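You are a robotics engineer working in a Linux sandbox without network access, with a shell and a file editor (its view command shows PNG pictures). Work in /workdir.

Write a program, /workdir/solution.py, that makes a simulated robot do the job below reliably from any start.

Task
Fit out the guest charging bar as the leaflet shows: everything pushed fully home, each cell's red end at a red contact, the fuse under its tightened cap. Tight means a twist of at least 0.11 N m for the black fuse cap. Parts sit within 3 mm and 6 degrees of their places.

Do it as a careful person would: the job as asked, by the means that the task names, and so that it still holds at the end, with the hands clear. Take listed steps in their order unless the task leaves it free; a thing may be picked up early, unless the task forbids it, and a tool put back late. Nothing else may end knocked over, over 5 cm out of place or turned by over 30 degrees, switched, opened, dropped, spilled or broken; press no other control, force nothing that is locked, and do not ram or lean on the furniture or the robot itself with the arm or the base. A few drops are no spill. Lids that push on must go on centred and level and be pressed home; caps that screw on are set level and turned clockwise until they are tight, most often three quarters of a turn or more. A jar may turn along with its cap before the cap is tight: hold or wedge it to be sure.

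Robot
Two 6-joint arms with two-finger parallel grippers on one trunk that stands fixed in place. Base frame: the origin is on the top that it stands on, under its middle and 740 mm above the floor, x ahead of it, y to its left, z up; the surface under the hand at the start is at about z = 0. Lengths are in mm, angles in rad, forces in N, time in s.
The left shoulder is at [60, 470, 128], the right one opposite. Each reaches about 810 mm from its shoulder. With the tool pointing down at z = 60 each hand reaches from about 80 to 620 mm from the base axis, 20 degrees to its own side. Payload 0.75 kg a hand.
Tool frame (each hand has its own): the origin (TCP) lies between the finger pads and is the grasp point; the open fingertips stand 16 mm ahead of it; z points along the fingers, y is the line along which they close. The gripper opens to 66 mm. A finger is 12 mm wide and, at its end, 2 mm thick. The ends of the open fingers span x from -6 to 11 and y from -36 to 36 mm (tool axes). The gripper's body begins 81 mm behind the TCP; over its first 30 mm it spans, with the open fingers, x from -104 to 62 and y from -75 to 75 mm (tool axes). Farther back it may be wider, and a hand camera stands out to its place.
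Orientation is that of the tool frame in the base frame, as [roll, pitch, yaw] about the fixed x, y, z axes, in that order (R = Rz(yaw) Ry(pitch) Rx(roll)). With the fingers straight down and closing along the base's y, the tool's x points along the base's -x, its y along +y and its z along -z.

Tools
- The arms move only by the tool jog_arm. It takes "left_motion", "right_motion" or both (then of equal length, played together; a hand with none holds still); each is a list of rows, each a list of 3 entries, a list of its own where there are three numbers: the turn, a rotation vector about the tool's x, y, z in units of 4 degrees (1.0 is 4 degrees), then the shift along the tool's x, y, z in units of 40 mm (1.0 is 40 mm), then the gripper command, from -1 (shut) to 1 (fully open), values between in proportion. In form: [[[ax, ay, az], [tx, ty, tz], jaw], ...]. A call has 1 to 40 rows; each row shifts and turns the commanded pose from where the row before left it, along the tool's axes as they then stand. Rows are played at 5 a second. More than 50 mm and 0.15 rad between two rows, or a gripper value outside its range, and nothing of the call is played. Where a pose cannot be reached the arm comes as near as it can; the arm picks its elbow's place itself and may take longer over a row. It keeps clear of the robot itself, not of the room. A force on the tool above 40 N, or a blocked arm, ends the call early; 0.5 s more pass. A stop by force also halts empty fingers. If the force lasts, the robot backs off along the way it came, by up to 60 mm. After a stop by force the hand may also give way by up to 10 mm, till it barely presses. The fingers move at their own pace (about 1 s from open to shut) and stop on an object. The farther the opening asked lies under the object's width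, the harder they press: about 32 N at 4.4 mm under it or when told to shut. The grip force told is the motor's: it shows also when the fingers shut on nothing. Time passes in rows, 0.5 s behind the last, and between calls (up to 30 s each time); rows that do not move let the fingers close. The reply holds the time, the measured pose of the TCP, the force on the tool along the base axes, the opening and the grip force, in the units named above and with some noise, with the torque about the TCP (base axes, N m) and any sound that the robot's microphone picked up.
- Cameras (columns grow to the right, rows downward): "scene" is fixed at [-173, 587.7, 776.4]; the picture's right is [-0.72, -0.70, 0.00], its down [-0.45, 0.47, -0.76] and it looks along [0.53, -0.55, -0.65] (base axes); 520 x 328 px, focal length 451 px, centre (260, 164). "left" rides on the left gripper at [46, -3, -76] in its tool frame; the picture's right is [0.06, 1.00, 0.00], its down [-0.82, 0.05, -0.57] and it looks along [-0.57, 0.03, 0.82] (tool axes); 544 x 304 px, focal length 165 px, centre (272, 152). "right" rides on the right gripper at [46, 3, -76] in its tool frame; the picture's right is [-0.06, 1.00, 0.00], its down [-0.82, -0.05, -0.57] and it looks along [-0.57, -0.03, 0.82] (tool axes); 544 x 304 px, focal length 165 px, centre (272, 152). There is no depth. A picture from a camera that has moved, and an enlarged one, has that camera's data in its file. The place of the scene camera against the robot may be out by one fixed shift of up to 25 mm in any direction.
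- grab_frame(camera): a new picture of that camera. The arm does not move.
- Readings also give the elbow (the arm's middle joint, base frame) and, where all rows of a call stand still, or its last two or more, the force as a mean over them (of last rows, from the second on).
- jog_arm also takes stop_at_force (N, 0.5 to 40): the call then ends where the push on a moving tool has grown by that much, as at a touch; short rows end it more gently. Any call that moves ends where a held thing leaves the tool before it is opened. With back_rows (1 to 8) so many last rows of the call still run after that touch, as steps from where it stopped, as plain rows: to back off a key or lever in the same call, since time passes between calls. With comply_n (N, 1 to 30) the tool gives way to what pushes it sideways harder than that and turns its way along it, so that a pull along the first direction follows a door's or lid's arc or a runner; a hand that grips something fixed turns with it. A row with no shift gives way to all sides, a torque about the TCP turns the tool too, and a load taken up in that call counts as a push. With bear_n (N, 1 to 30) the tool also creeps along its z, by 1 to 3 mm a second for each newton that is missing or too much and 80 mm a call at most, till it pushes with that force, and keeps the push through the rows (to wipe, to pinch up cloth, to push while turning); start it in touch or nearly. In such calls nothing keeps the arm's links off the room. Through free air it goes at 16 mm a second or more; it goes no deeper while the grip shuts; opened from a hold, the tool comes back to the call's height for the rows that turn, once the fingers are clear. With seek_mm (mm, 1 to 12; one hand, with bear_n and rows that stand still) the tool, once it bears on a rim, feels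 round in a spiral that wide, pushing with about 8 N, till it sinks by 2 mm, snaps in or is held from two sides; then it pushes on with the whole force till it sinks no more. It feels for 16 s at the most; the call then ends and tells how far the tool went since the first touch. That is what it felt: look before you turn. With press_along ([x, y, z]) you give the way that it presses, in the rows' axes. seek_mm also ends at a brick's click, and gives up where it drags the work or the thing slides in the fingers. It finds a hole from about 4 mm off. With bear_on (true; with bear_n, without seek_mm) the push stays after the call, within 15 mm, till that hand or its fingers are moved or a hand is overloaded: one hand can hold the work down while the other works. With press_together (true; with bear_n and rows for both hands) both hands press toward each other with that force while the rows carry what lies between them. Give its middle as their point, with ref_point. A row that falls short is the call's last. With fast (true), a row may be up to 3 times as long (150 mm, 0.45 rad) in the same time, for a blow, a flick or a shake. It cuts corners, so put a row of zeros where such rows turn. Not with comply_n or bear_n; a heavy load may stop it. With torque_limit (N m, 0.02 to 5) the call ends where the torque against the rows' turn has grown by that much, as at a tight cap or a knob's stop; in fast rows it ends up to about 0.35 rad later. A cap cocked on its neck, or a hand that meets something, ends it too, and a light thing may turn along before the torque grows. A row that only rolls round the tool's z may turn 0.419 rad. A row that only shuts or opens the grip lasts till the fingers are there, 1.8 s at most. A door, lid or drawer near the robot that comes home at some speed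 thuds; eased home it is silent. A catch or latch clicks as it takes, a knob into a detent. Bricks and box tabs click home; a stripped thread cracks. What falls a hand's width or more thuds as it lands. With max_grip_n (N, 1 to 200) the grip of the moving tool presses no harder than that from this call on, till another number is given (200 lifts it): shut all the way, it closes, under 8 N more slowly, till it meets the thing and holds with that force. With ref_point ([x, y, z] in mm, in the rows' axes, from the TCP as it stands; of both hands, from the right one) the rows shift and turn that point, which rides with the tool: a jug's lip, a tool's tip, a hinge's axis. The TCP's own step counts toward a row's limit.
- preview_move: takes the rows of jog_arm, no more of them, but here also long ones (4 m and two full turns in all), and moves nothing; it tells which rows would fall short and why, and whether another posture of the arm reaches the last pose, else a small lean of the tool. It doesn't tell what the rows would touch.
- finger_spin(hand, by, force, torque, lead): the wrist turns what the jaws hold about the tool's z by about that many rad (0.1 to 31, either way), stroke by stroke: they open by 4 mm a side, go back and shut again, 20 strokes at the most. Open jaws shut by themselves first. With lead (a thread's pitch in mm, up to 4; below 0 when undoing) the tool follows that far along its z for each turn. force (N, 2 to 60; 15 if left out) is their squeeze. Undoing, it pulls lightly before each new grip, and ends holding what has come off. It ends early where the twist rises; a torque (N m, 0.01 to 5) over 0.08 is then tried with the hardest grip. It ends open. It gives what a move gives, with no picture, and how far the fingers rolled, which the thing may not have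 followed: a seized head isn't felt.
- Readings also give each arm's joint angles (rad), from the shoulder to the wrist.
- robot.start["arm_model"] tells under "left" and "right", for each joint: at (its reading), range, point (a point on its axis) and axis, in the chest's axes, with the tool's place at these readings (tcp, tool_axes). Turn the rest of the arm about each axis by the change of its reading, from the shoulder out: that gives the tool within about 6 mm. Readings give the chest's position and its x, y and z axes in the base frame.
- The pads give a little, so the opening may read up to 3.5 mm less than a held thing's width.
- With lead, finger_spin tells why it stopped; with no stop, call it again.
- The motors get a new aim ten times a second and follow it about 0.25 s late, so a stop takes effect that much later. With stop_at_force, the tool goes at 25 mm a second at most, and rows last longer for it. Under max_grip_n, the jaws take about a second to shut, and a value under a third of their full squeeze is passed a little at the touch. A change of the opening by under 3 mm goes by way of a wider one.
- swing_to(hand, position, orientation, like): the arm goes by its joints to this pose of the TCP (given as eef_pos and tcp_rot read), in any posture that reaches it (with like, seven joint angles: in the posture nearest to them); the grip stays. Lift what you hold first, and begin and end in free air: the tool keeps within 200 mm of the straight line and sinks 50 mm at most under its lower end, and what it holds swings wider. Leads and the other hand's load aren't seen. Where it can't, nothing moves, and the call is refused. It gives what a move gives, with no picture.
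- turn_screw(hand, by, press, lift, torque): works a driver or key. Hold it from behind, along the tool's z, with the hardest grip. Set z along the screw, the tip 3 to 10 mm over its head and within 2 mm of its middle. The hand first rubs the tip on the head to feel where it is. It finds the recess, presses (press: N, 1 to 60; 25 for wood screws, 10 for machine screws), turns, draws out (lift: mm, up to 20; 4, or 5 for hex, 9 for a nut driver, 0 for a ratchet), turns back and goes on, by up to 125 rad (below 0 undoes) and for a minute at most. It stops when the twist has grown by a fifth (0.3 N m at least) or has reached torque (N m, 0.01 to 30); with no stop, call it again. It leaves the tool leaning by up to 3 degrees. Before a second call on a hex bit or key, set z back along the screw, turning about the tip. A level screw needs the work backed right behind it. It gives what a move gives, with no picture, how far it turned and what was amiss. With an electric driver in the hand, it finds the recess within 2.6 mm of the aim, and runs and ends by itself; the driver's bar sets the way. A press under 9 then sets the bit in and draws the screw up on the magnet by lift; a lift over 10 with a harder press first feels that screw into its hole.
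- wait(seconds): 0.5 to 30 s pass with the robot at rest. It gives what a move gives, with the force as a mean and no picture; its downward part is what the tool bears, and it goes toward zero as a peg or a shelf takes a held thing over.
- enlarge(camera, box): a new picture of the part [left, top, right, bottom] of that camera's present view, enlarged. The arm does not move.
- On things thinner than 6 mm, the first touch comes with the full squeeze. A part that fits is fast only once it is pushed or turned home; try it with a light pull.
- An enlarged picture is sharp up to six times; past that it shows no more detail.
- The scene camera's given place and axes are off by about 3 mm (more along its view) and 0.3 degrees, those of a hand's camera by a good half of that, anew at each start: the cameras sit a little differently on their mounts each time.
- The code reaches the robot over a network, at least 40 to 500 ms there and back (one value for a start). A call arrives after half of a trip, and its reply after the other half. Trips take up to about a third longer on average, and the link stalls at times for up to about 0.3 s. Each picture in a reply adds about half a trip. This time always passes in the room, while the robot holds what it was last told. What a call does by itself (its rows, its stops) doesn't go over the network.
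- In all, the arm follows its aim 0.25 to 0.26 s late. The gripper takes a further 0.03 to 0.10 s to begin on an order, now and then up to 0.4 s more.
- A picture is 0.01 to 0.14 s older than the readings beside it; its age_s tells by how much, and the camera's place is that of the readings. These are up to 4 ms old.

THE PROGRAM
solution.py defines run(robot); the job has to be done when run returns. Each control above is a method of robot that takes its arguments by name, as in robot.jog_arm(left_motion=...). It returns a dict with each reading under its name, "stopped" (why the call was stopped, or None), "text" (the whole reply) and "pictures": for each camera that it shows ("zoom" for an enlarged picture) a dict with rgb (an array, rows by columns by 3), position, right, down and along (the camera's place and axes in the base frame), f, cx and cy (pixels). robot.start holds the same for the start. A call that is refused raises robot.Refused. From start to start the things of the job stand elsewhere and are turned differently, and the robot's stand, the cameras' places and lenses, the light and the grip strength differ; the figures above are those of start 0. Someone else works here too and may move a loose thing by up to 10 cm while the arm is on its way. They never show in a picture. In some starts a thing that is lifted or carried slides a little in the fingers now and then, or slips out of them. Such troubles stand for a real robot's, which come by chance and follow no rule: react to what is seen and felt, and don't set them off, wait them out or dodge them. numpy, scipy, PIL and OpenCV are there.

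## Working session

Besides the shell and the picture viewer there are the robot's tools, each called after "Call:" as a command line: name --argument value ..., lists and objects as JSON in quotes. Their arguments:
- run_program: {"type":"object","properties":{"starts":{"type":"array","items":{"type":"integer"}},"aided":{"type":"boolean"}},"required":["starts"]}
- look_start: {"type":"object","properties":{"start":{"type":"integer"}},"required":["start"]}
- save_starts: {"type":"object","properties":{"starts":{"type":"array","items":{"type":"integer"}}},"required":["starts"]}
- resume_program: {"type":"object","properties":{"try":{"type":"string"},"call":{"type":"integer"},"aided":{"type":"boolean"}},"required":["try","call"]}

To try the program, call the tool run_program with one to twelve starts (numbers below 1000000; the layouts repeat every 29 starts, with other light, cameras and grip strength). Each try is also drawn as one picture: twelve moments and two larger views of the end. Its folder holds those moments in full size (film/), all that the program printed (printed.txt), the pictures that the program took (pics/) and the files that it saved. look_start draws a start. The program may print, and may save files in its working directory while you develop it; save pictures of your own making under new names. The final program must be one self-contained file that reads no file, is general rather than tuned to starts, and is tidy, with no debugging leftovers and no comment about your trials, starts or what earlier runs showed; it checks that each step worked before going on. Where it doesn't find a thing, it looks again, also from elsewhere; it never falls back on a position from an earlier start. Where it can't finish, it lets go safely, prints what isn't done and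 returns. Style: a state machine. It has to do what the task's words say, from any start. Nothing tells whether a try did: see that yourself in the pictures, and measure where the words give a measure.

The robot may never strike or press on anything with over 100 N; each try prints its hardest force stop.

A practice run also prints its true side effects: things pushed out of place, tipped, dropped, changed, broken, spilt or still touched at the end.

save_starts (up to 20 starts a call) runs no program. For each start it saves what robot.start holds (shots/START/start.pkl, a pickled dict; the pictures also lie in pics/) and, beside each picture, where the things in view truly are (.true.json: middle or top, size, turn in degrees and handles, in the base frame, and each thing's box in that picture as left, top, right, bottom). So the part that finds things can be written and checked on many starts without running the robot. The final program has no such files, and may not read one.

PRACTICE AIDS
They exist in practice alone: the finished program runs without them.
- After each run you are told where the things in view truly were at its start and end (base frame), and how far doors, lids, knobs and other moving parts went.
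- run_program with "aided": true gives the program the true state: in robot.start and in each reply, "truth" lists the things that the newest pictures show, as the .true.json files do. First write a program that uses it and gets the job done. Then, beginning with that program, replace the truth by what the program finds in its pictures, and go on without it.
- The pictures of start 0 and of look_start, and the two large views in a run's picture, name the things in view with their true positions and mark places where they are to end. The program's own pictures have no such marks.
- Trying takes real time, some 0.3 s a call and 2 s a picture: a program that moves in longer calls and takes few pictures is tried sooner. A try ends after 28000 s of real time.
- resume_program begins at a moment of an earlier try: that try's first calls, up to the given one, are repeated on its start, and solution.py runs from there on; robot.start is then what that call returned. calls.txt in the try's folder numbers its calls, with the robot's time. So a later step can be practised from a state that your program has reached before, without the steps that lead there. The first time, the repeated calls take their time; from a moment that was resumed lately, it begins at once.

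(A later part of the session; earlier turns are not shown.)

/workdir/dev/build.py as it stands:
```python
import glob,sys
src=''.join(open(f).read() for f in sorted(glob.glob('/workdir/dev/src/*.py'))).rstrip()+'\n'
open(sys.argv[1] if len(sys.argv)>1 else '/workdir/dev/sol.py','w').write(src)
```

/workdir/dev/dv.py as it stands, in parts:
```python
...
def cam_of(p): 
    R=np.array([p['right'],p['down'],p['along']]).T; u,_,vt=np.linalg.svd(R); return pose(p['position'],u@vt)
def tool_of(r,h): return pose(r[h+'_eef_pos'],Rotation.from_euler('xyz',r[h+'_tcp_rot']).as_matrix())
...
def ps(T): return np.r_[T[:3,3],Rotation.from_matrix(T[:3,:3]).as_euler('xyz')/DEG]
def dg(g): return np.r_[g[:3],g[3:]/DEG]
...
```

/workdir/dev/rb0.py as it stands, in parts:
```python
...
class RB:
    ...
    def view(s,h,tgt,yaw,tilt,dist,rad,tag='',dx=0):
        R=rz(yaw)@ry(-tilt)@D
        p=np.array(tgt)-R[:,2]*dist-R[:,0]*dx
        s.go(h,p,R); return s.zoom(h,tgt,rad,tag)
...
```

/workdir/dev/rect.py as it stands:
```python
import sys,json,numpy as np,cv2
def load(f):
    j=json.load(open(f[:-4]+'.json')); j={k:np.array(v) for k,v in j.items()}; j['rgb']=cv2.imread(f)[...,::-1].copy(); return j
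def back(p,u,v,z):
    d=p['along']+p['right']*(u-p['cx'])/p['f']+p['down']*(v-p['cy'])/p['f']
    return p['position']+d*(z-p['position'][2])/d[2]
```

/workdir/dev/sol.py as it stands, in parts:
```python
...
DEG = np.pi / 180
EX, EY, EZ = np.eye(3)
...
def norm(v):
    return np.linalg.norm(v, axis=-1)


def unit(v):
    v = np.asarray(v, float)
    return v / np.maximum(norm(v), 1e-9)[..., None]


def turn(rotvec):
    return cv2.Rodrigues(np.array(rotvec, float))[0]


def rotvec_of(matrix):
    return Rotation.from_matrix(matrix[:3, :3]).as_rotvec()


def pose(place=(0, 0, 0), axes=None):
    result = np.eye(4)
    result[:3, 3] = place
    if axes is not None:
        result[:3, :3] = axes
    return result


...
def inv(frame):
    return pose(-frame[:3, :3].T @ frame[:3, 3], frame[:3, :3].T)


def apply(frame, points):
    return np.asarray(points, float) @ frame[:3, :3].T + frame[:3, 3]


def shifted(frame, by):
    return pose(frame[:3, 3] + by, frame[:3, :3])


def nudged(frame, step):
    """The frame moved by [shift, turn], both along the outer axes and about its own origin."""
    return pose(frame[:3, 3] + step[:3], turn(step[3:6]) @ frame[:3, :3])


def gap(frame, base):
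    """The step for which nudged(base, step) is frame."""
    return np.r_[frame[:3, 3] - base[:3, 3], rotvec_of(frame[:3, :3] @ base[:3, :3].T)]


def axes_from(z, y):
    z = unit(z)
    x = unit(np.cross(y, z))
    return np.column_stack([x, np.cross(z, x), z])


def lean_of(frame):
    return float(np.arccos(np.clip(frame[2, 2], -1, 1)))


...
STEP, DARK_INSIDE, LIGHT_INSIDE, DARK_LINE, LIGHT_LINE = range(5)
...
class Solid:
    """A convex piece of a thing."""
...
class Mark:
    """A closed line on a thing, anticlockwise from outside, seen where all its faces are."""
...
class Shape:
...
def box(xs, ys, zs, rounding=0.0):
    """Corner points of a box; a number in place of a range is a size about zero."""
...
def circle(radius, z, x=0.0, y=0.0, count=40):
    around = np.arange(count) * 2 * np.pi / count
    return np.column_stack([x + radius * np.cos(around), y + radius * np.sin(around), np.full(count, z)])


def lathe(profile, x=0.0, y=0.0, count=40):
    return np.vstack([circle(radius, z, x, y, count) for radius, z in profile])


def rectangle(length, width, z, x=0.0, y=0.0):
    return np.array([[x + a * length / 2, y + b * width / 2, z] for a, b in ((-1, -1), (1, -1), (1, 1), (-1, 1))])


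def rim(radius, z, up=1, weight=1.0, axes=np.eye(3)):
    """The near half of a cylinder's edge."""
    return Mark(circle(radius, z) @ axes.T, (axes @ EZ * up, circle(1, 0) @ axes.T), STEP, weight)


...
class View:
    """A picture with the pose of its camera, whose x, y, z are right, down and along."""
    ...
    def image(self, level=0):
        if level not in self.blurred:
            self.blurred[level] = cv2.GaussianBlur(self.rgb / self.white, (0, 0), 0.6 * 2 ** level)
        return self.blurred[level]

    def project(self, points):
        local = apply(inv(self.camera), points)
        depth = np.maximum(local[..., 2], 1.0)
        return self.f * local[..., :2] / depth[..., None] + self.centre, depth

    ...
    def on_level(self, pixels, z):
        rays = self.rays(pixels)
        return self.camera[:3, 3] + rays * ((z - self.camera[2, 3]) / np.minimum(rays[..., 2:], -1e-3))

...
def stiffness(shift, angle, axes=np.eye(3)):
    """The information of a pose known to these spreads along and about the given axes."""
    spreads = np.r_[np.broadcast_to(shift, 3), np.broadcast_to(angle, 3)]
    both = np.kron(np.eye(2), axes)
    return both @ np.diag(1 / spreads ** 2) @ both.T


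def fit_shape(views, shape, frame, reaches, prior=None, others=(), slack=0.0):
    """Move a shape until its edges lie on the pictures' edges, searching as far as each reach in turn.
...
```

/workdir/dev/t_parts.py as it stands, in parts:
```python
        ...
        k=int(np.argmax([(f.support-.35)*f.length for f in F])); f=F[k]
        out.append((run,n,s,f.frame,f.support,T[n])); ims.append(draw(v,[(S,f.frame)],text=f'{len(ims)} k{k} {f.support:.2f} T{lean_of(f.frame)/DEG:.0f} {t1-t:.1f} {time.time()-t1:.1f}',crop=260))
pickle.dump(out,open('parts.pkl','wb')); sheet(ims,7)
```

View /tmp/m.jpg

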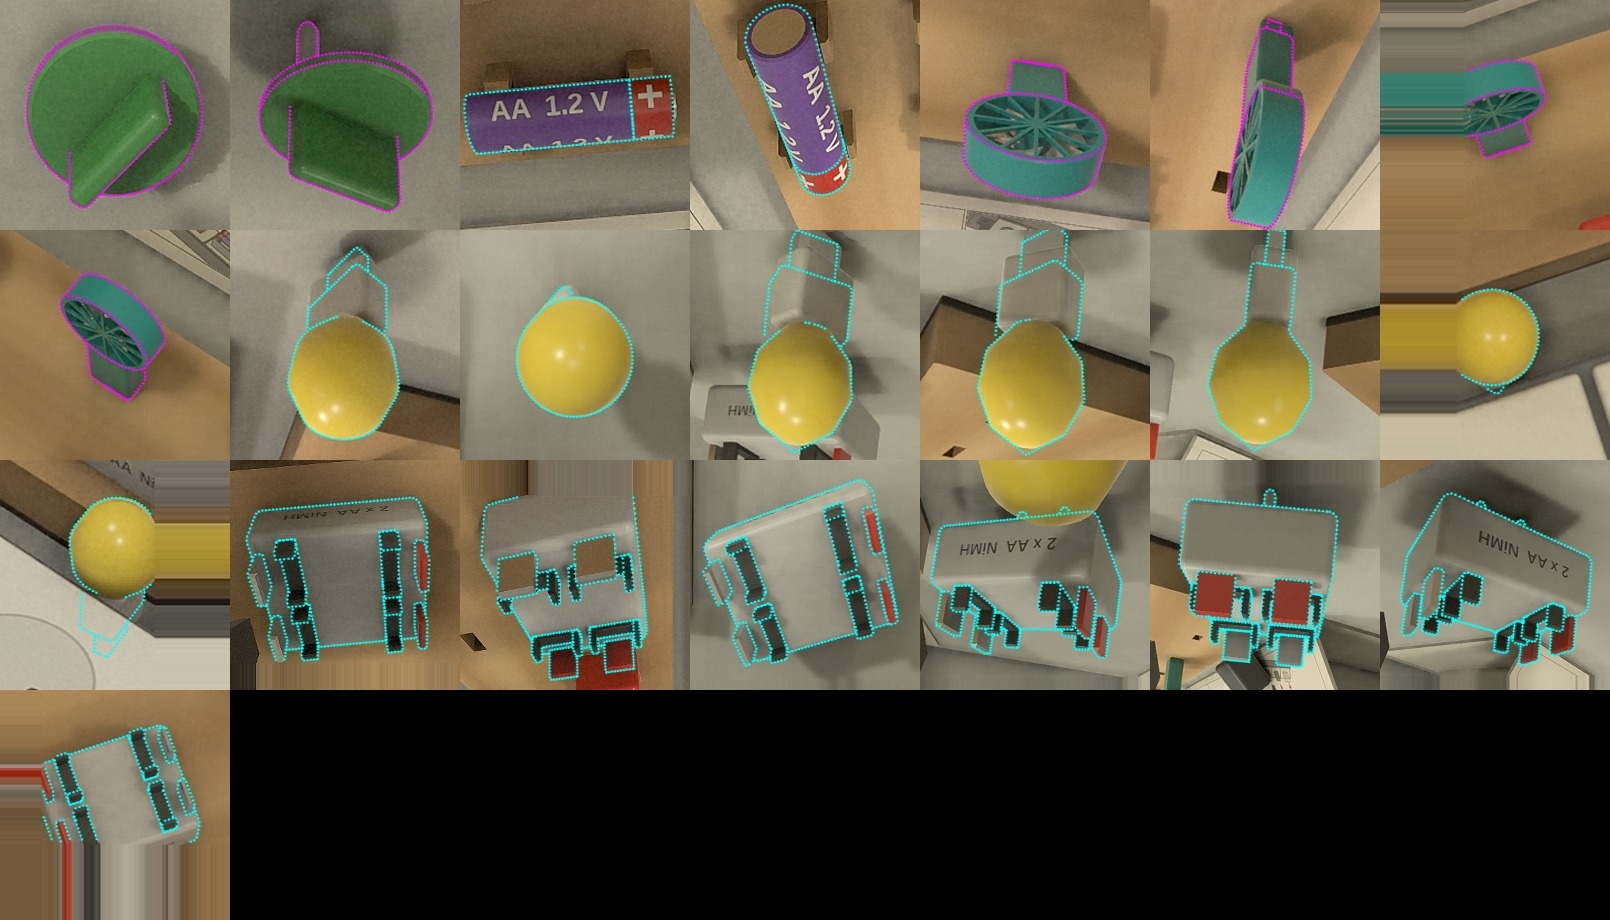

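```bash
cd /workdir/dev
cat > src/25_things.py <<'E'

# ---------------------------------------------------------------- the things
# A part's frame has its origin where it is seated, z up and x along the line of its pins.

PLATE_TOP, PITCH, HOLDER_Y, HOLDER_TOP = 40.0, 88.0, -240.0, 47.2
BLOCK_TOP = 24.0
ALONG_X, ALONG_Y = turn(EY * 90 * DEG), turn(EX * 90 * DEG)

FINGER = Shape([
    Solid(np.vstack([rectangle(11.5, 2, 16, 2.75, 1), [[20, 4.5, -38], [20, 19, -38]], rectangle(45, 16.5, -55, -2.5, 14.75)])),
    Solid(np.array([[x, y, z] for y in (4.5, 23)
                    for x, z in ((19, -39), (27, -44), (31, -53), (24, -62), (24, -81), (-25, -81), (-25, -55))]))])
FINGER_MIRRORED = Shape([Solid(solid.points * (1, -1, 1)) for solid in FINGER.solids])


def fingers(tool, opening):
    """The two fingers as (shape, pose)."""
    return [(FINGER, tool @ pose(EY * opening / 2)), (FINGER_MIRRORED, tool @ pose(-EY * opening / 2))]


def bar_shape():
    """The bar, from the table under its middle socket, with y away from the fuse holder."""
    sockets = PITCH * np.arange(-2, 3)
    solids = [Solid(box(83.6, (y - 41.65, y + 41.65), (PLATE_TOP - 3.6, PLATE_TOP), 1.8), "white", 1.0, LIGHT_INSIDE)
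              for y in sockets]
    solids += [Solid(box(90, (-277, 222), (0, PLATE_TOP - 4)), weight=0),
               Solid(lathe([(7.3, PLATE_TOP - 4), (7.3, HOLDER_TOP - 0.1)], y=HOLDER_Y), weight=0),
               Solid(box(24, (-299, 244), (0, 7)), weight=0), Solid(box((45, 75), (-266, -246), (0, 22)), weight=0)]
    marks = [Mark(circle(24.66, PLATE_TOP, y=y, count=72), (EZ,), DARK_LINE, 1.5) for y in sockets]
    marks += [Mark(circle(2.65, PLATE_TOP, y=y + pin), (EZ,), DARK_INSIDE, 2.0) for y in sockets for pin in (-9.5, 9.5)]
    return Shape(solids, marks + [Mark(circle(7.55, HOLDER_TOP, y=HOLDER_Y), (EZ,), LIGHT_INSIDE, 2.0)])


def round_pins():
    return [Solid(lathe([(2, 0), (2, -17), (1.4, -18.5), (0.3, -19)], x=x, count=12), weight=0.5) for x in (-9.5, 9.5)]


def usb_plug():
    return [Solid(box(12, 4.5, (-12, 0)), weight=0.7)]


def usb_charger_shape(colour):
    port = Mark(rectangle(14.1, 6.4, 40), (EZ,), LIGHT_LINE, 2.0) if colour == "black" \
        else Mark(rectangle(13.3, 5.7, 40), (EZ,), DARK_INSIDE, 2.0)
    return Shape([Solid(box(38, 26, (0, 40), 4), colour)] + round_pins(), [port])


def adaptor_shape():
    slots = [Mark(rectangle(3.4, 8.5, 28, x=x), (EZ,), LIGHT_LINE, 1.5) for x in (-6.35, 6.35)]
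    return Shape([Solid(box(38, 36, (0, 28), 4), "red")] + round_pins(), slots)


def flat_pin_shape():
    pins = [Solid(box((x - 0.75, x + 0.75), 6.3, (-16, 0)), weight=0.5) for x in (-6.35, 6.35)]
    return Shape([Solid(box(28, 28, (0, 30), 4), "blue")] + pins, [Mark(rectangle(12.2, 5, 30), (EZ,), DARK_INSIDE, 2.0)])


def blank_shape():
    return Shape([Solid(lathe([(18, 0), (18, 2.5)]), "green"), Solid(box(26, 5, (0.5, 19), 2), "green")] + round_pins(),
                 [rim(18, 2.5, weight=0.4)])


def cell_charger_shape():
    solids = [Solid(box(62, 50, (0, 24), 3.2), "grey")] + round_pins()
    for y in (-12.5, 12.5):
        solids += [Solid(box((26.3, 29.1), (y - 6, y + 6), (24, 37.6)), "red", 1.5),
                   Solid(box((-29.1, -26.3), (y - 6, y + 6), (24, 37.6)), weight=0.5)]
        for xs in ((14.3, 20.2), (-20.2, -14.3)):
            solids += [Solid(box(xs, (y + near, y + far), (24, top)), "black", 0.7, DARK_INSIDE)
                       for near, far, top in ((7.65, 10.1, 33), (-10.1, -7.65, 33), (-10.1, 10.1, 26))]
    return Shape(solids)


def night_light_shape():
    bulb = lathe([(6.5, 16), (12.7, 23), (14, 32), (10.1, 41), (3.5, 46), (0.2, 47)])
    return Shape([Solid(bulb, "yellow"), Solid(box(19, 10.5, (0, 17), 1.5), "white")] + usb_plug())


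def fan_shape():
    rims = [rim(21, 6 * side, side, 0.5, ALONG_Y) for side in (-1, 1)]
    for mark in rims:
        mark.points = mark.points + 46 * EZ
    head = lathe([(21, -6), (21, 6)]) @ ALONG_Y.T + 46 * EZ
    return Shape([Solid(head, "teal"), Solid(box(18, 10, (0, 30), 1.5), "teal")] + usb_plug(), rims)


def cell_shape():
    """A cell from its middle, with z toward the red end."""
    return Shape([Solid(lathe([(7.05, -25), (7.05, 14.25)]), "purple"), Solid(lathe([(7.05, 14.25), (7.05, 24)]), "red"),
                  Solid(lathe([(2.7, 24), (2.7, 25.3)]), weight=0)])


def cap_shape():
    return Shape([Solid(lathe([(11.75, 0), (12.1, 24), (12.1, 26)]), "black")], [rim(12.1, 26, weight=0.5)])


def fuse_shape():
    return Shape([Solid(lathe([(3.15, 0), (3.15, 32)]))], [rim(3.15, 32), Mark(circle(3.15, 26), (circle(1, 0),))])


BAR = bar_shape()
BLOCK = Shape([Solid(box(136, 450, (3, BLOCK_TOP)), "wood"), Solid(box(136, 450, (0, 3)), weight=0)])

E
cat > src/40_arm.py <<'E'

# ---------------------------------------------------------------- the arms
# Joint angles are waist, shoulder, elbow, forearm roll, wrist and hand roll, signed alike on both sides.

UPPER_ARM, FOREARM, HAND = np.array([59.55, 0, 300.0]), 300.0, 199.65
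JOINT_AXES = (EZ, EY, EY, EZ, EY, EZ)
LINKS = (0 * EZ, 0 * EZ, UPPER_ARM, FOREARM * EZ, 0 * EZ, 0 * EZ)
LOWEST = np.array([-2.9, -1.6, 0.4, -2.9, 0.3, -2.9])
HIGHEST = np.array([2.9, 1.17, 2.75, 2.9, 2.12, 2.9])
DOWN = np.diag([-1.0, 1.0, -1.0])
OPEN = 66.0


def joint_frames(shoulder, joints):
    frames = [pose(shoulder)]
    for angle, axis, link in zip(joints, JOINT_AXES, LINKS):
        frames.append(frames[-1] @ pose(link, turn(axis * angle)))
    return frames[1:]


def forward(shoulder, joints):
    return joint_frames(shoulder, joints)[-1] @ pose(HAND * EZ)


def jacobian(shoulder, joints):
    frames = joint_frames(shoulder, joints)
    axes = np.array([frame[:3, :3] @ axis for frame, axis in zip(frames, JOINT_AXES)])
    levers = apply(frames[-1], HAND * EZ) - np.array([frame[:3, 3] for frame in frames])
    return np.hstack([np.cross(axes, levers), axes]).T


def inverse(shoulder, tool):
    """The joint angles for a pose; a pose out of reach gives a straight elbow, which is past LOWEST."""
    wrist = tool[:3, 3] - HAND * tool[:3, 2] - shoulder
    upper, crank, span = norm(UPPER_ARM), np.arctan2(UPPER_ARM[0], UPPER_ARM[2]), norm(wrist)
    bend = np.arccos(np.clip((span ** 2 - upper ** 2 - FOREARM ** 2) / (2 * upper * FOREARM), -1, 1))
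    waist = np.arctan2(wrist[1], wrist[0])
    lean = np.arctan2(norm(wrist[:2]), wrist[2]) - np.arctan2(FOREARM * np.sin(bend), upper + FOREARM * np.cos(bend))
    rest = (turn(EZ * waist) @ turn(EY * (lean + bend))).T @ tool[:3, :3]
    return np.array([waist, lean - crank, bend + crank, np.arctan2(rest[1, 2], rest[0, 2]),
                     np.arccos(np.clip(rest[2, 2], -1, 1)), np.arctan2(rest[2, 1], -rest[2, 0])])


def camera_of(picture):
    return pose(picture["position"], axes_from(picture["along"], picture["down"]))


class Arm:
    """One arm. Poses are true poses of the tool, except those called read or commanded."""
    FRICTION = np.array([0.1, 0.45, 0.45, 0.1, 0.1, 0.1]) * DEG

    def __init__(self, robot, side):
        self.robot, self.side, self.sign = robot, side, 1 if side == "left" else -1
        start = self.reply = robot.start
        self.shoulder = np.add(start["chest position"], start["arm_model"][side]["point"][1])
        self.read = self.commanded = self.read_pose()
        self.lens = start["pictures"][side]
        self.told_mount = inv(self.read) @ camera_of(self.lens)
        self.mount = self.told_mount
        self.offsets, self.stand, self.local = np.zeros(6), np.zeros(3), np.eye(4)
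        self.white = np.array([215.0, 205.0, 180.0])
        self.jaw = 1.0

    def read_pose(self):
        turned = Rotation.from_euler("xyz", self.reply[self.side + "_tcp_rot"])
        return pose(self.reply[self.side + "_eef_pos"], turned.as_matrix())

    @property
    def joints(self):
        return inverse(self.shoulder, self.read)

    @property
    def tool(self):
        return self.tool_at(self.joints)

    @property
    def opening(self):
        return self.reply[self.side + "_gripper_width"]

    def tool_at(self, joints):
        return self.local @ forward(self.shoulder + self.stand, joints + self.offsets)

    def joints_for(self, tool):
        return inverse(self.shoulder + self.stand, inv(self.local) @ tool) - self.offsets

    def leeway(self, tool):
        """How far the joints stay from their limits at a pose; negative if it is out of reach."""
        joints = self.joints_for(tool)
        return min((joints - LOWEST).min(), (HIGHEST - joints).min())

    def call(self, control, **arguments):
        self.reply = getattr(self.robot, control)(**arguments)
        self.read = self.read_pose()
        return self.reply

    def play(self, commands, **options):
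        """Command these poses in turn. Returns why the robot stopped early, if it did."""
        for first in range(0, len(commands), 40):
            rows = []
            for command in commands[first:first + 40]:
                step = inv(self.commanded) @ command
                rows.append([(rotvec_of(step) / (4 * DEG)).round(5).tolist(), (step[:3, 3] / 40).round(5).tolist(), self.jaw])
                self.commanded = command
            stopped = self.call("jog_arm", **{self.side + "_motion": rows}, **options)["stopped"]
            if stopped:
                self.commanded = self.read
                return stopped
        return None

    def swing(self, tools, pace=36.0, rest=1):
        """Go through these poses by the joints, in free air."""
        joints, commands = inverse(self.shoulder, self.commanded), []
        for tool in tools:
            goal = self.joints_for(tool)
            trial = [forward(self.shoulder, q) for q in np.linspace(joints, goal, 9)]
            steps = np.array([gap(b, a) for a, b in zip(trial, trial[1:])])
            count = int(8 * max(norm(steps[:, :3]).max() / pace, norm(steps[:, 3:]).max() / 0.135)) + 1
            commands += [forward(self.shoulder, q) for q in np.linspace(joints, goal, count + 1)[1:]]
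            joints = goal
        return self.play(commands + commands[-1:] * rest)

    def set_jaw(self, opening, **options):
        self.jaw = float(np.clip(2 * opening / OPEN - 1, -1, 1))
        return self.play([self.commanded] * 2, **options)

    def view_from(self, tool, opening=None, picture=None):
        covers = fingers(inv(self.mount), self.opening if opening is None else opening)
        return View(picture or self.lens, tool @ self.mount, self.white, covers)

    def photograph(self, points):
        """An enlarged picture that takes in these points, as far as the camera sees them."""
        whole = self.view_from(self.tool)
        pixels = np.clip(whole.project(points)[0], 0, whole.size)
        half = whole.size / 2 * np.clip((np.ptp(pixels, axis=0) / whole.size).max(), 1 / 6, 1)
        middle = np.clip((pixels.min(0) + pixels.max(0)) / 2, half, whole.size - half)
        frame = np.rint(np.r_[middle - half, middle + half]).astype(int).tolist()
        picture = self.robot.enlarge(camera=self.side, box=frame)["pictures"]["zoom"]
        self.read = camera_of(picture) @ inv(self.told_mount)
        return self.view_from(self.tool, picture=picture)

E
cat > src/50_calib.py <<'E'

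# ---------------------------------------------------------------- calibration on the bar

CAMERA_DOUBT = (1.2, 0.3 * DEG)
FINGERTIP = Shape([Solid(FINGER.solids[0].points, "any", 1.0, DARK_INSIDE)])


def find_bar(view):
    """The bar in a view whose camera may be off by some degrees, from its row of white squares."""
    shade = view.image().mean(-1)
    bright = shade > 0.62 * cv2.dilate(shade, np.ones((9, 9)))
    squares = []
    for contour in cv2.findContours(cv2.erode(bright.astype(np.uint8), np.ones((2, 2))), cv2.RETR_LIST,
                                    cv2.CHAIN_APPROX_SIMPLE)[0]:
        flat = view.on_level(contour[:, 0], PLATE_TOP)[:, :2].astype(np.float32)
        middle, sides, _ = cv2.minAreaRect(flat)
        if 60 < min(sides) and max(sides) < 115 and cv2.contourArea(flat) > 0.8 * sides[0] * sides[1]:
            squares.append(np.r_[middle, 0])
    fits = []
    pairs = [(a, b) for a, b in itertools.permutations(squares, 2) if 65 < norm(b - a) < 115]
    for a, b in sorted(pairs, key=lambda pair: norm((pair[0] + pair[1]) / 2 - view.camera[:3, 3]))[:2]:
        for index in (-1.5, -0.5, 0.5, 1.5):
            guess = pose((a + b) / 2 - index * PITCH * unit(b - a), axes_from(EZ, b - a))
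            fits.append(fit_shape([view], BAR, guess, (16, 12, 9, 6, 4, 2.5, 1.5)))
    fits = [fit for fit in fits if fit.support > 0.5 and fit.length > 900 and lean_of(fit.frame) < 20 * DEG]
    return max(fits, key=lambda fit: (fit.support - 0.5) * fit.length, default=None)


@dataclass
class Sighting:
    """The bar as a hand's camera saw it at some reading of the joints."""
    arm: Arm
    joints: np.ndarray
    camera: np.ndarray
    weight: np.ndarray

    @staticmethod
    def of(arm, view, fit):
        lever = np.eye(6)
        lever[:3, 3:] = np.cross(view.camera[:3, 3] - fit.frame[:3, 3], np.eye(3))
        doubt = 6 * lever @ np.linalg.inv(fit.information + stiffness(100.0, 1.0)) @ lever.T
        doubt += np.linalg.inv(stiffness(0.6, 0.2 * DEG))
        return Sighting(arm, arm.joints, inv(fit.frame) @ view.camera, np.linalg.cholesky(np.linalg.inv(doubt)).T)


def calibrate(arms, sightings, bar, bar_doubt):
    """Set each arm's joint offsets and stand so that all sightings agree. Returns the bar's pose."""
    spreads = np.r_[np.tile(np.r_[np.array([1, 1, 1, 4, 4, 4]) * DEG, 1.5, 1.5, 1.5], 2), bar_doubt, bar_doubt, bar_doubt / 300]
    state = np.r_[np.concatenate([np.r_[arm.offsets, arm.stand] for arm in arms]), 0, 0, 0]
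    for count in range(6):
        placed = nudged(bar, np.r_[state[18:20], 0, 0, 0, state[20]])
        system, pull = np.diag(1 / spreads ** 2), -state / spreads ** 2
        for sighting in sightings:
            arm = sighting.arm
            k = 9 * arms.index(arm)
            joints, shoulder = sighting.joints + state[k:k + 6], arm.shoulder + state[k + 6:k + 9]
            tool = forward(shoulder, joints)
            camera, seen = tool @ arm.mount, placed @ sighting.camera
            rows = np.zeros((6, 21))
            rows[:, k:k + 6] = jacobian(shoulder, joints)
            rows[:3, k:k + 6] += np.cross(rows[3:, k:k + 6].T, camera[:3, 3] - tool[:3, 3]).T
            rows[:3, k + 6:k + 9] = np.eye(3)
            rows[:2, 18:20] = -np.eye(2)
            rows[:, 20] = -np.r_[np.cross(EZ, seen[:3, 3] - placed[:3, 3]), EZ]
            rows, miss = sighting.weight @ rows, sighting.weight @ gap(seen, camera)
            trust = 1.0 if count < 2 else 1 / (1 + miss @ miss / 25)
            system += trust * rows.T @ rows
            pull += trust * rows.T @ miss
        state += np.linalg.solve(system, pull)
    for k, arm in enumerate(arms):
        arm.offsets, arm.stand, arm.local = state[9 * k:9 * k + 6], state[9 * k + 6:9 * k + 9], np.eye(4)
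    return nudged(bar, np.r_[state[18:20], 0, 0, 0, state[20]])

E
cat > rec.py <<'E'
"""dev wrapper: records every robot call"""
import pickle,time,numpy as np
class Rec:
    def __init__(s,robot):
        s.r=robot; s.start=robot.start; s.Refused=robot.Refused; s.f=open('log.txt','w'); s.p=open('rec.pkl','wb'); s.n=0; s.t0=time.time(); s.clock=0
        pickle.dump(('start',{},robot.start),s.p)
    def log(s,*a): print(f'[{s.n} {s.clock:.0f}s]',*a,file=s.f,flush=True)
    def put(s,*a): pickle.dump(('put',s.n,a),s.p); s.p.flush()
    def __getattr__(s,name):
        fn=getattr(s.r,name)
        def w(**k):
            r=fn(**k); s.n+=1; s.clock=r.get('clock',s.clock)
            if r.get('truth'): s.truth=r['truth']
            pickle.dump((name,k,{a:b for a,b in r.items() if a!='pictures'}),s.p); s.p.flush(); return r
        return w
def load(path):
    out=[]
    with open(path+'/rec.pkl','rb') as f:
        while True:
            try: out.append(pickle.load(f))
            except EOFError: return out
E
python3 build.py; cd ..; cat > solution.py <<'E'
import sys; sys.path.insert(0,'/workdir/dev')
from dv import *; from rec import Rec
def run(robot):
    R=Rec(robot); arms=[Arm(R,'left'),Arm(R,'right')]; S=[]; bar=None
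    for a in arms: a.swing([pose([260,a.sign*400,280],DOWN)])
    for a in arms:
        for x,y,z,yaw,tilt in ((240,150,270,0,0),(300,190,230,-75,0),(330,100,200,50,0)):
            a.swing([pose([x,a.sign*y,z],turn(EZ*a.sign*yaw*DEG)@DOWN)],rest=2)
            v=a.photograph(box((170,380),(a.sign*-100,a.sign*300),(30,40)) if bar is None else apply(bar,box(100,(0,a.sign*220),(30,40))))
            f=find_bar(v) if len(S)%3==0 else fit_shape([v],BAR,bar,(25,16,12,9,6,4,2.5,1.5))
            S.append(Sighting.of(a,v,f))
            if bar is None: bar=pose(f.frame[:3,3]*[1,1,0],axes_from(EZ,f.frame[:3,1]))
            bar=calibrate(arms,S,bar,100.)
            R.log(a.side,f.support,f.length,ps(f.frame),ps(bar),a.offsets/DEG,a.stand)
        a.swing([pose([260,a.sign*400,280],DOWN)])
    rng=np.random.default_rng(1)
    for a in arms:
        c=apply(bar,[0,a.sign*(88 if a.sign>0 else 176),40]); T=pose(c+[0,0,60],DOWN)
        a.swing([shifted(T,[0,0,120]),T]); q0=a.joints_for(T); d=np.zeros(6); sg=np.ones(6)
        for k in range(30):
            sg=np.where(rng.random(6)<0.3,-sg,sg); sg=np.where(abs(d)>0.9*DEG,-np.sign(d),sg); d=d+sg*rng.uniform(0.05,0.6,6)*DEG
            a.play([forward(a.shoulder,q0+d)]*(1 if k<15 else 2)); qm=a.joints; rp=a.reply
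            v=a.photograph(c+box(70,110,1)); f=fit_shape([v],BAR,bar,(6,4,2.5,1.5,1,1))
            R.put('step',a.side,q0+d,qm,a.joints,rp,bar@inv(f.frame)@a.tool,a.tool,f.support,a.shoulder)
        a.swing([T]); a.set_jaw(30)
        def rep(tag):
            rp=a.reply; t=a.tool; v=a.photograph(c+box((-60,0),110,1)); f=fit_shape([v],BAR,bar,(6,4,2.5,1.5,1,1)); tr=bar@inv(f.frame)@a.tool
            R.log(tag,'model',dg(gap(t,pose(c+16*EZ,DOWN))),'later',dg(gap(a.tool,t))[:3],'true-model',dg(gap(tr,a.tool)),f'{f.support:.2f}',rp[a.side+'_force'],rp[a.side+'_ft_torque'],rp['stopped'],[l for l in rp['text'].split('\n') if not l.startswith(('left','right','chest','clock'))])
        line=lambda z0,z1,n:[forward(a.shoulder,a.joints_for(pose(c+[0,0,16+z],DOWN))) for z in np.linspace(z0,z1,n+1)[1:]]
        a.play(line(44,8,4)); rep('hover')
        a.play(line(8,-14,11),stop_at_force=8); rep('touch')
        a.play([a.commanded]*2); rep('still')
        for n in (5,15,30):
            a.play([a.commanded]*5,bear_n=n,bear_on=(a.sign>0)); rep(f'bear{n}')
        a.play([a.commanded]*2); rep('still')
        a.commanded=a.read; R.log('read',ps(a.read))
        a.play([shifted(a.read,[0,0,z]) for z in (10,20,30,30)]); rep('up30'); R.log(dg(gap(a.read,a.commanded)))
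        a.swing([shifted(T,[0,0,150]),pose([260,a.sign*400,280],DOWN)])
E
```

```text
(no output)
```

Call:
run_program --starts '[25,44]' --aided true

```text
start 25: the program ran to its end; ended at 192 s after 176 calls; force stops 0; side effects: none; picture: runs/008_start25/film.png
truly, at the start (base frame, mm): ceramic fuse middle [415.0, -193.0, 20.0], turned 89.0 degrees; white usb charger middle [396.0, 202.0, 35.0], turned 89.0 degrees; black usb charger middle [394.0, 127.0, 35.0], turned 89.0 degrees; red travel adaptor middle [392.0, 52.0, 29.0], turned 89.0 degrees; silver battery charger middle [389.0, -38.0, 34.0], turned 89.0 degrees; green blanking plug middle [498.0, -314.0, 19.0], turned 131.0 degrees; yellow night light middle [359.0, 280.0, 30.0], turned -130.0 degrees; teal mini fan middle [461.0, 86.0, 55.0], turned 89.0 degrees; blue flat-pin charger middle [409.0, -253.0, 23.0], turned 167.0 degrees; purple cell middle [428.0, -134.0, 35.0], turned -91.0 degrees; purple cell middle [466.0, -135.0, 35.0], turned 89.0 degrees; black fuse cap middle [314.0, -286.0, 13.0], turned -35.0 degrees; plug block middle [421.0, 12.0, 18.0], turned -91.0 degrees; charging bar leaflet middle [623.0, -11.0, 133.0], turned -92.0 degrees; thumb screw middle [318.0, 363.0, 19.0], turned 90.0 degrees; thumb screw middle [362.0, 363.0, 19.0], turned 90.0 degrees
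truly, at the end (base frame, mm): ceramic fuse middle [415.0, -193.0, 20.0], turned 89.0 degrees; white usb charger middle [396.0, 202.0, 35.0], turned 89.0 degrees; black usb charger middle [394.0, 127.0, 35.0], turned 89.0 degrees; red travel adaptor middle [392.0, 52.0, 29.0], turned 89.0 degrees; silver battery charger middle [389.0, -38.0, 34.0], turned 89.0 degrees; green blanking plug middle [498.0, -314.0, 19.0], turned 131.0 degrees; yellow night light middle [359.0, 280.0, 30.0], turned -130.0 degrees; teal mini fan middle [461.0, 86.0, 55.0], turned 89.0 degrees; blue flat-pin charger middle [409.0, -253.0, 23.0], turned 167.0 degrees; purple cell middle [428.0, -134.0, 35.0], turned -91.0 degrees; purple cell middle [466.0, -135.0, 35.0], turned 89.0 degrees; black fuse cap middle [314.0, -286.0, 13.0], turned -35.0 degrees; circuit board middle [316.0, 409.0, 24.0], turned -90.0 degrees; thumb screw middle [318.0, 363.0, 19.0], turned 90.0 degrees; blue disc middle [290.0, -420.0, 16.0], turned -70.0 degrees; yellow fuse middle [366.0, 409.0, 23.0], turned -90.0 degrees

start 44: the program ran to its end; ended at 213 s after 176 calls; force stops 0; side effects: none; picture: runs/008_start44/film.png
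truly, at the start (base frame, mm): white usb charger middle [347.0, 59.0, 32.0], turned -67.0 degrees; black usb charger middle [398.0, 125.0, 35.0], turned 90.0 degrees; red travel adaptor middle [480.0, 267.0, 24.0], turned -160.0 degrees; silver battery charger middle [398.0, -40.0, 34.0], turned 90.0 degrees; green blanking plug middle [345.0, -146.0, 21.0], turned -172.0 degrees; yellow night light middle [395.0, 271.0, 30.0], turned -105.0 degrees; teal mini fan middle [466.0, 85.0, 55.0], turned 90.0 degrees; purple cell middle [440.0, -154.0, 35.0], turned 83.0 degrees; purple cell middle [477.0, -135.0, 35.0], turned 90.0 degrees; black fuse cap middle [353.0, -326.0, 13.0], turned 16.0 degrees; plug block middle [428.0, 10.0, 18.0], turned -90.0 degrees; thumb screw middle [318.0, 363.0, 19.0], turned 90.0 degrees; thumb screw middle [362.0, 363.0, 19.0], turned 90.0 degrees; charging bar leaflet middle [619.0, -77.0, 133.0], turned -88.0 degrees; circuit board middle [316.0, 409.0, 24.0], turned -90.0 degrees; small parts block middle [330.0, 395.0, 10.0], turned -90.0 degrees
truly, at the end (base frame, mm): white usb charger middle [347.0, 59.0, 32.0], turned -67.0 degrees; black usb charger middle [398.0, 125.0, 35.0], turned 90.0 degrees; red travel adaptor middle [480.0, 267.0, 24.0], turned -160.0 degrees; silver battery charger middle [398.0, -40.0, 34.0], turned 90.0 degrees; green blanking plug middle [345.0, -146.0, 21.0], turned -172.0 degrees; yellow night light middle [395.0, 271.0, 30.0], turned -105.0 degrees; teal mini fan middle [466.0, 85.0, 55.0], turned 90.0 degrees; blue flat-pin charger middle [466.0, 5.0, 31.0], turned 90.0 degrees; purple cell middle [440.0, -154.0, 35.0], turned 83.0 degrees; purple cell middle [477.0, -135.0, 35.0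], turned 90.0 degrees; black fuse cap middle [353.0, -326.0, 13.0], turned 16.0 degrees; circuit board middle [316.0, 409.0, 24.0], turned -90.0 degrees; thumb screw middle [318.0, 363.0, 19.0], turned 90.0 degrees; yellow fuse middle [366.0, 409.0, 23.0], turned -90.0 degrees; thumb screw middle [362.0, 363.0, 19.0], turned 90.0 degrees; small parts block middle [330.0, 395.0, 10.0], turned -90.0 degrees
```

```bash
cd /workdir; cat runs/008_start25/log.txt | sed 's/  */ /g' | cut -c1-420; head -6 runs/008_start44/log.txt | sed 's/  */ /g'
```

```text
[4 9s] left 0.9065126591944332 2611.871093966895 [272.27 19.25 2.48 0.36 -0.09 -2.65] [272.01 14.72 0. 0. 0. -2.69] [ 0. 0.29 0.23 -0.29 -0.75 -0.01] [ 0. 0. -0.12]
[6 13s] left 0.9234334970194226 1531.5869254776592 [271.94 19.01 -0.21 0.21 0.43 -2.68] [278.13 17.99 0. 0. 0. -0.08] [-0.04 0.02 0.55 -0.29 -0.81 -2.66] [-0. -0. -0.31]
[8 18s] left 0.8790929922264311 1236.2096120471804 [277.09 16.39 -0.54 0.05 0.36 -0.08] [276.1 17.71 0. 0. 0. -0.8 ] [-0.03 -0.02 0.57 -0.31 -0.8 -1.92] [ 0. 0. -0.36]
[11 25s] right 0.9152239023707223 1673.6000000000001 [276.07 -7.65 -6.96 -3.46 0.82 1.84] [284.84 21.47 0. 0. 0. 0.38] [ 0.2 0.18 0.33 1.08 -3.82 1.83] [-0.16 -0.05 -0.26]
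[13 29s] right 0.9496289516230855 1554.8201602218935 [285.51 20.22 1.55 0.18 0.6 0.31] [283.71 20.76 0. 0. 0. 0.15] [ 0.72 -0.07 0.66 0.87 -3.9 2.52] [-0.2 -0. -0.52]
[15 34s] right 0.9252270604892114 1118.2026777647252 [283.69 22.64 0.41 0.01 0.42 0.19] [285.09 21.46 0. 0. 0. 0.36] [ 0.56 0.13 0.46 0.82 -3.92 2.15] [-0.2 -0.03 -0.45]
[81 94s] hover model [ 1.01 -1.74 15.73 -0.57 -0.62 -0.17] later [ 0.02 -0.27 -0.44] true-model [ 0.85 -0.82 0.36 -0.07 -0.04 0.04] 0.76 [0.5, -1.4, 5.0] [0.23, 0.11, -0.01] None []
[83 98s] touch model [ 1.47 -2.51 -2.11 -0.57 -0.56 -0.28] later [-0.05 0. -0.32] true-model [ 0.86 -0.94 0.24 -0.07 -0.05 0.05] 0.77 [2.0, -5.8, 4.8] [-0.02, 0.05, 0.06] stopped in row 11 (left hand): the force on the tool changed by as much as was asked; the commanded pose now lies on the row's line, as far along as the tool got ["stopped in row 11 (left hand): the force on the tool changed by as much as was asked;
[85 100s] still model [ 0.24 -1.03 -2.12 -0.26 -0.29 -0.28] later [ 0.18 0.09 -0.35] true-model [ 0.83 -1.09 0.23 -0.04 -0.25 0.03] 0.78 [0.3, -1.4, -0.1] [-0.2, -0.24, -0.01] None []
[87 102s] bear5 model [ 0.35 -1.32 -2.11 -0.56 -0.39 -0.28] later [ 0.12 -0.19 -0.46] true-model [ 0.86 -0.86 0.34 -0.04 -0.33 0.04] 0.78 [0.8, -3.1, 12.5] [0.37, 0.25, 0.03] None []
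[89 104s] bear15 model [ 0.25 -1.42 -2. -0.85 -0.61 -0.28] later [ 0.24 -0.1 -0.62] true-model [ 0.81 -0.96 0.53 -0.04 -0.29 0.04] 0.77 [-0.9, -0.8, 19.2] [0.67, 0.43, 0.01] None []
[91 106s] bear30 model [ 0.46 -2. -2.18 -1.55 -0.81 -0.16] later [-0.18 -0.04 -0.07] true-model [ 0.97 -0.93 0.37 -0.03 -0.22 0.03] 0.76 [-5.0, 7.4, 35.6] [1.08, 0.71, 0.05] None []
[93 108s] still model [ 0.46 -1.9 -2.18 -1.55 -0.93 -0.17] later [-0.16 -0.06 -0.06] true-model [ 0.97 -0.95 0.35 -0.02 -0.16 0.04] 0.78 [-5.1, 8.7, 34.5] [1.13, 0.68, 0.06] None []
[93 108s] read [ 279.44 103.95 56.64 -178.85 0.97 176.68]
[95 110s] up30 model [-0.57 0.72 2.56 0.16 0.1 -0.16] later [ 0.17 -0.27 0.14] true-model [ 0.7 -0.79 0.12 -0.07 -0.47 0.02] 0.77 [-4.1, 6.6, -2.4] [-0.26, -0.12, 0.03] None []
[95 110s] [ -0.68 2.48 -24.99 1.72 0.96 0.01]
[161 171s] hover model [ 2.58 1.71 17. 1. -0.47 -0.12] later [ 0.08 0.05 -0.79] true-model [ 0.09 1.5 0.36 0.38 -0.23 0.17] 0.82 [0.9, 1.8, 4.9] [-0.2, 0.04, 0.0] None []
[163 175s] touch model [ 3.13 1.54 -2.55 0.87 -0.54 -0.15] later [-0.08 0.2 -0.49] true-model [0.46 1.81 0.15 0.18 0.18 0.17] 0.82 [-1.2, -1.2, 0.3] [0.24, -0.05, -0.03] stopped in row 11 (right hand): the force on the tool changed by as much as was asked; the commanded pose now lies on the row's line, as far along as the tool got ["stopped in row 11 (right hand): the force on the tool changed by as much as was asked
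[165 176s] still model [ 3.11 1.45 -2.43 0.88 -0.65 -0.15] later [-0.02 0.29 -0.57] true-model [0.48 1.76 0.16 0.2 0.17 0.18] 0.82 [-0.5, -0.4, 0.0] [0.14, -0.04, -0.01] None []
[167 179s] bear5 model [ 3.29 2.35 -2.47 1.12 -0.87 -0.16] later [ 0.14 0.2 -0.34] true-model [0.36 1.67 0.02 0.24 0.16 0.18] 0.83 [0.8, -0.2, 12.9] [-0.22, 0.22, -0.07] None []
[169 181s] bear15 model [ 3.21 2.44 -2.33 1.29 -0.92 -0.17] later [ 0.47 0.1 -0.29] true-model [ 0.08 1.8 -0.07 0.23 0.17 0.18] 0.83 [-1.5, -0.8, 18.7] [-0.46, 0.38, -0.05] None []
[171 183s] bear30 model [ 3.15 2.5 -1.9 2.22 -1.41 -0.19] later [ 0.19 0.14 -0.13] true-model [ 0.32 1.87 -0.34 0.22 0.14 0.22] 0.84 [-3.9, -6.1, 35.7] [-0.85, 0.49, -0.04] None []
[173 185s] still model [ 3.17 2.39 -1.88 2.33 -1.42 -0.19] later [ 0.19 0.18 -0.13] true-model [ 0.3 1.86 -0.35 0.23 0.15 0.21] 0.83 [-5.0, -4.8, 35.2] [-0.89, 0.52, 0.01] None []
[173 185s] read [ 288.5 -164.22 57.19 -179.13 -0.04 -178.22]
[175 187s] up30 model [ 2.19 0.18 4.86 0.69 -0.16 -0.13] later [ 0.16 0.18 -0.12] true-model [ 0.23 1.7 0.23 0.22 -0.46 0.17] 0.83 [-4.7, -5.6, -3.2] [0.14, -0.18, 0.02] None []
[175 187s] [ -1.02 -2.3 -22.79 -1.63 1.2 -0.01]
[4 9s] left 0.9211510081364812 2587.709360710151 [317.47 22.51 -0.41 2.54 -6.72 0.12] [263.12 1.23 0. 0. 0. -0.44] [ 0.05 0.02 0.02 -6.88 0.9 -0.29] [0.01 0. 0.02]
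[6 13s] left 0.9328466102129309 1446.9498330398603 [263.83 1.84 -0.83 -0.06 -0.56 -0.58] [259.81 2.19 0. 0. 0. -0.66] [ 0.01 -0.12 0.06 -7.15 1.22 -0.25] [ 0. -0. -0.04]
[8 18s] left 0.8354449308196523 1118.289840976438 [260.73 -1.73 -1.04 -0.03 -0.54 -0.78] [256.42 1.51 0. 0. 0. -1.58] [-0.02 -0.07 -0. -7.25 1.44 0.62] [0. 0. 0.04]
[11 26s] right 0.9250970546093704 1396.1900861448833 [279.33 22.91 5.99 0.71 -0.26 -0.9 ] [273.08 10.78 0. 0. 0. 0.36] [-0.56 -0.52 1.07 -0.05 0.63 -1.77] [-0.19 -0.82 -0.57]
[13 30s] right 0.9177618558195669 1522.7060140495457 [273.41 9.82 1.71 0.08 0.79 0.25] [272.99 10.72 0. 0. 0. 0.27] [ 0.02 -0.64 1.27 -0.46 0.46 -1.19] [-0.26 -0.82 -0.74]
[15 35s] right 0.9363794070216133 1094.7732419062468 [273.18 12.14 1.29 -0.22 0.48 0.31] [275.87 12.9 0. 0. 0. 0.56] [-0.07 -0.23 0.92 -0.62 0.18 -1.57] [-0.3 -1.09 -0.61]
```

```bash
cd /workdir/dev; cat > t_fric.py <<'E'
from dv import *; import rec
X={h:[] for h in('left','right')}
for s in range(29):
    d=pickle.load(open(f'/workdir/shots/{s}/start.pkl','rb'))
    for h in X: X[h].append(ps(inv(tool_of(d,h))@cam_of(d['pictures'][h])))
for h in X: print(h,np.mean(X[h],0),np.std(X[h],0))
im=np.full((4*200,6*260,3),255,'uint8'); row=0
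for run in ('008_start25','008_start44'):
    L=[e[2] for e in rec.load('/workdir/runs/'+run) if e[0]=='put']
    for h in ('left','right'):
        E=[e for e in L if e[1]==h]; sh=E[0][9]
        qc=np.array([e[2] for e in E]); qm=np.array([e[3] for e in E]); qp=np.array([e[4] for e in E])
        qj=np.array([np.array(e[5][h+'_joint angles'])[[0,1,3,4,5,6]] for e in E])*([1]*6 if h=='right' else [-1,1,1,-1,1,-1])
        tau=np.array([-(jacobian(sh,q).T@np.r_[np.array(e[5][h+'_force'])/1000,e[5][h+'_ft_torque']]) for e,q in zip(E,qm)])
        err=(qc-qm)/DEG
        print(run,h,'jointread-ik',(qj-qm).mean(0)/DEG,(qj-qm).std(0)/DEG)
        k=[np.polyfit(err[:,j],tau[:,j],1) for j in range(6)]
        print('  K Nm/deg',np.array(k)[:,0],'zero at',-np.array(k)[:,1]/np.array(k)[:,0],'res deg',np.array([np.std(tau[:,j]-np.polyval(k[j],err[:,j]))/k[j][0] for j in range(6)]))
        tm=np.array([dg(gap(e[6],e[7])) for e in E]); print('  true-model sd',tm.std(0),' joints',np.std([(inverse(sh,e[6])-inverse(sh,e[7]))/DEG for e in E],0))
        for j in range(6):
            o=qc[:,j].mean()
            for arr,col in((qc,(0,0,255)),(qj-(qj-qm).mean(0),(255,0,0))):
                cv2.polylines(im,[np.int32(np.c_[j*260+5+np.arange(30)*8.5,row*200+100-(arr[:,j]-o)/DEG*60])],False,col,1,cv2.LINE_AA)
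        row+=1
cv2.imwrite('/tmp/m.png',im)
E
python3 t_fric.py
```

```text
left [ 46.4   -2.88 -76.09 -35.09   0.01  86.57] [0.53 0.46 0.14 0.07 0.08 0.06]
right [ 46.32   2.67 -76.68 -35.08   0.01  93.42] [0.67 0.65 0.15 0.06 0.07 0.07]
008_start25 left jointread-ik [ 0.01  0.02 -0.03 -0.06  0.04  0.05] [0.04 0.05 0.06 0.04 0.06 0.04]
  K Nm/deg [ 1.21  1.3   4.76  0.25  1.52 -0.03] zero at [ 0.03  0.07  0.04 -0.09 -0.15 -0.17] res deg [ 0.15  0.74  0.31  0.57  0.7  -1.04]
  true-model sd [0.18 0.16 0.13 0.1  0.16 0.11]  joints [0.07 0.12 0.18 0.12 0.21 0.15]
008_start25 right jointread-ik [-0.01 -0.    0.02  0.03  0.   -0.05] [0.04 0.04 0.05 0.05 0.04 0.06]
  K Nm/deg [0.75 0.07 4.88 0.16 0.34 0.05] zero at [ 0.28  5.21  0.1  -0.34 -1.02  0.22] res deg [ 0.42 11.62  0.36  0.88  4.56  0.62]
  true-model sd [0.14 0.16 0.16 0.07 0.15 0.08]  joints [0.06 0.1  0.13 0.11 0.16 0.08]
008_start44 left jointread-ik [-0.01 -0.04  0.06 -0.05  0.    0.05] [0.04 0.04 0.07 0.05 0.06 0.05]
  K Nm/deg [0.38 1.2  4.74 0.37 1.48 0.1 ] zero at [ 0.1  -0.02  0.12 -0.23 -0.16  0.15] res deg [0.56 0.66 0.27 0.39 0.65 0.34]
  true-model sd [0.37 0.38 0.23 0.32 0.36 0.12]  joints [0.22 0.24 0.33 0.39 0.37 0.32]
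008_start44 right jointread-ik [ 0.03 -0.01 -0.01  0.03  0.05 -0.02] [0.04 0.04 0.04 0.06 0.05 0.06]
  K Nm/deg [ 0.88  0.24  6.54 -0.11  0.04  0.06] zero at [-0.29  0.52 -0.3   0.06 -7.16 -0.27] res deg [ 0.24  3.28  0.15 -1.09 28.85  0.53]
  true-model sd [0.13 0.16 0.2  0.09 0.11 0.07]  joints [0.05 0.1  0.12 0.08 0.15 0.08]
```

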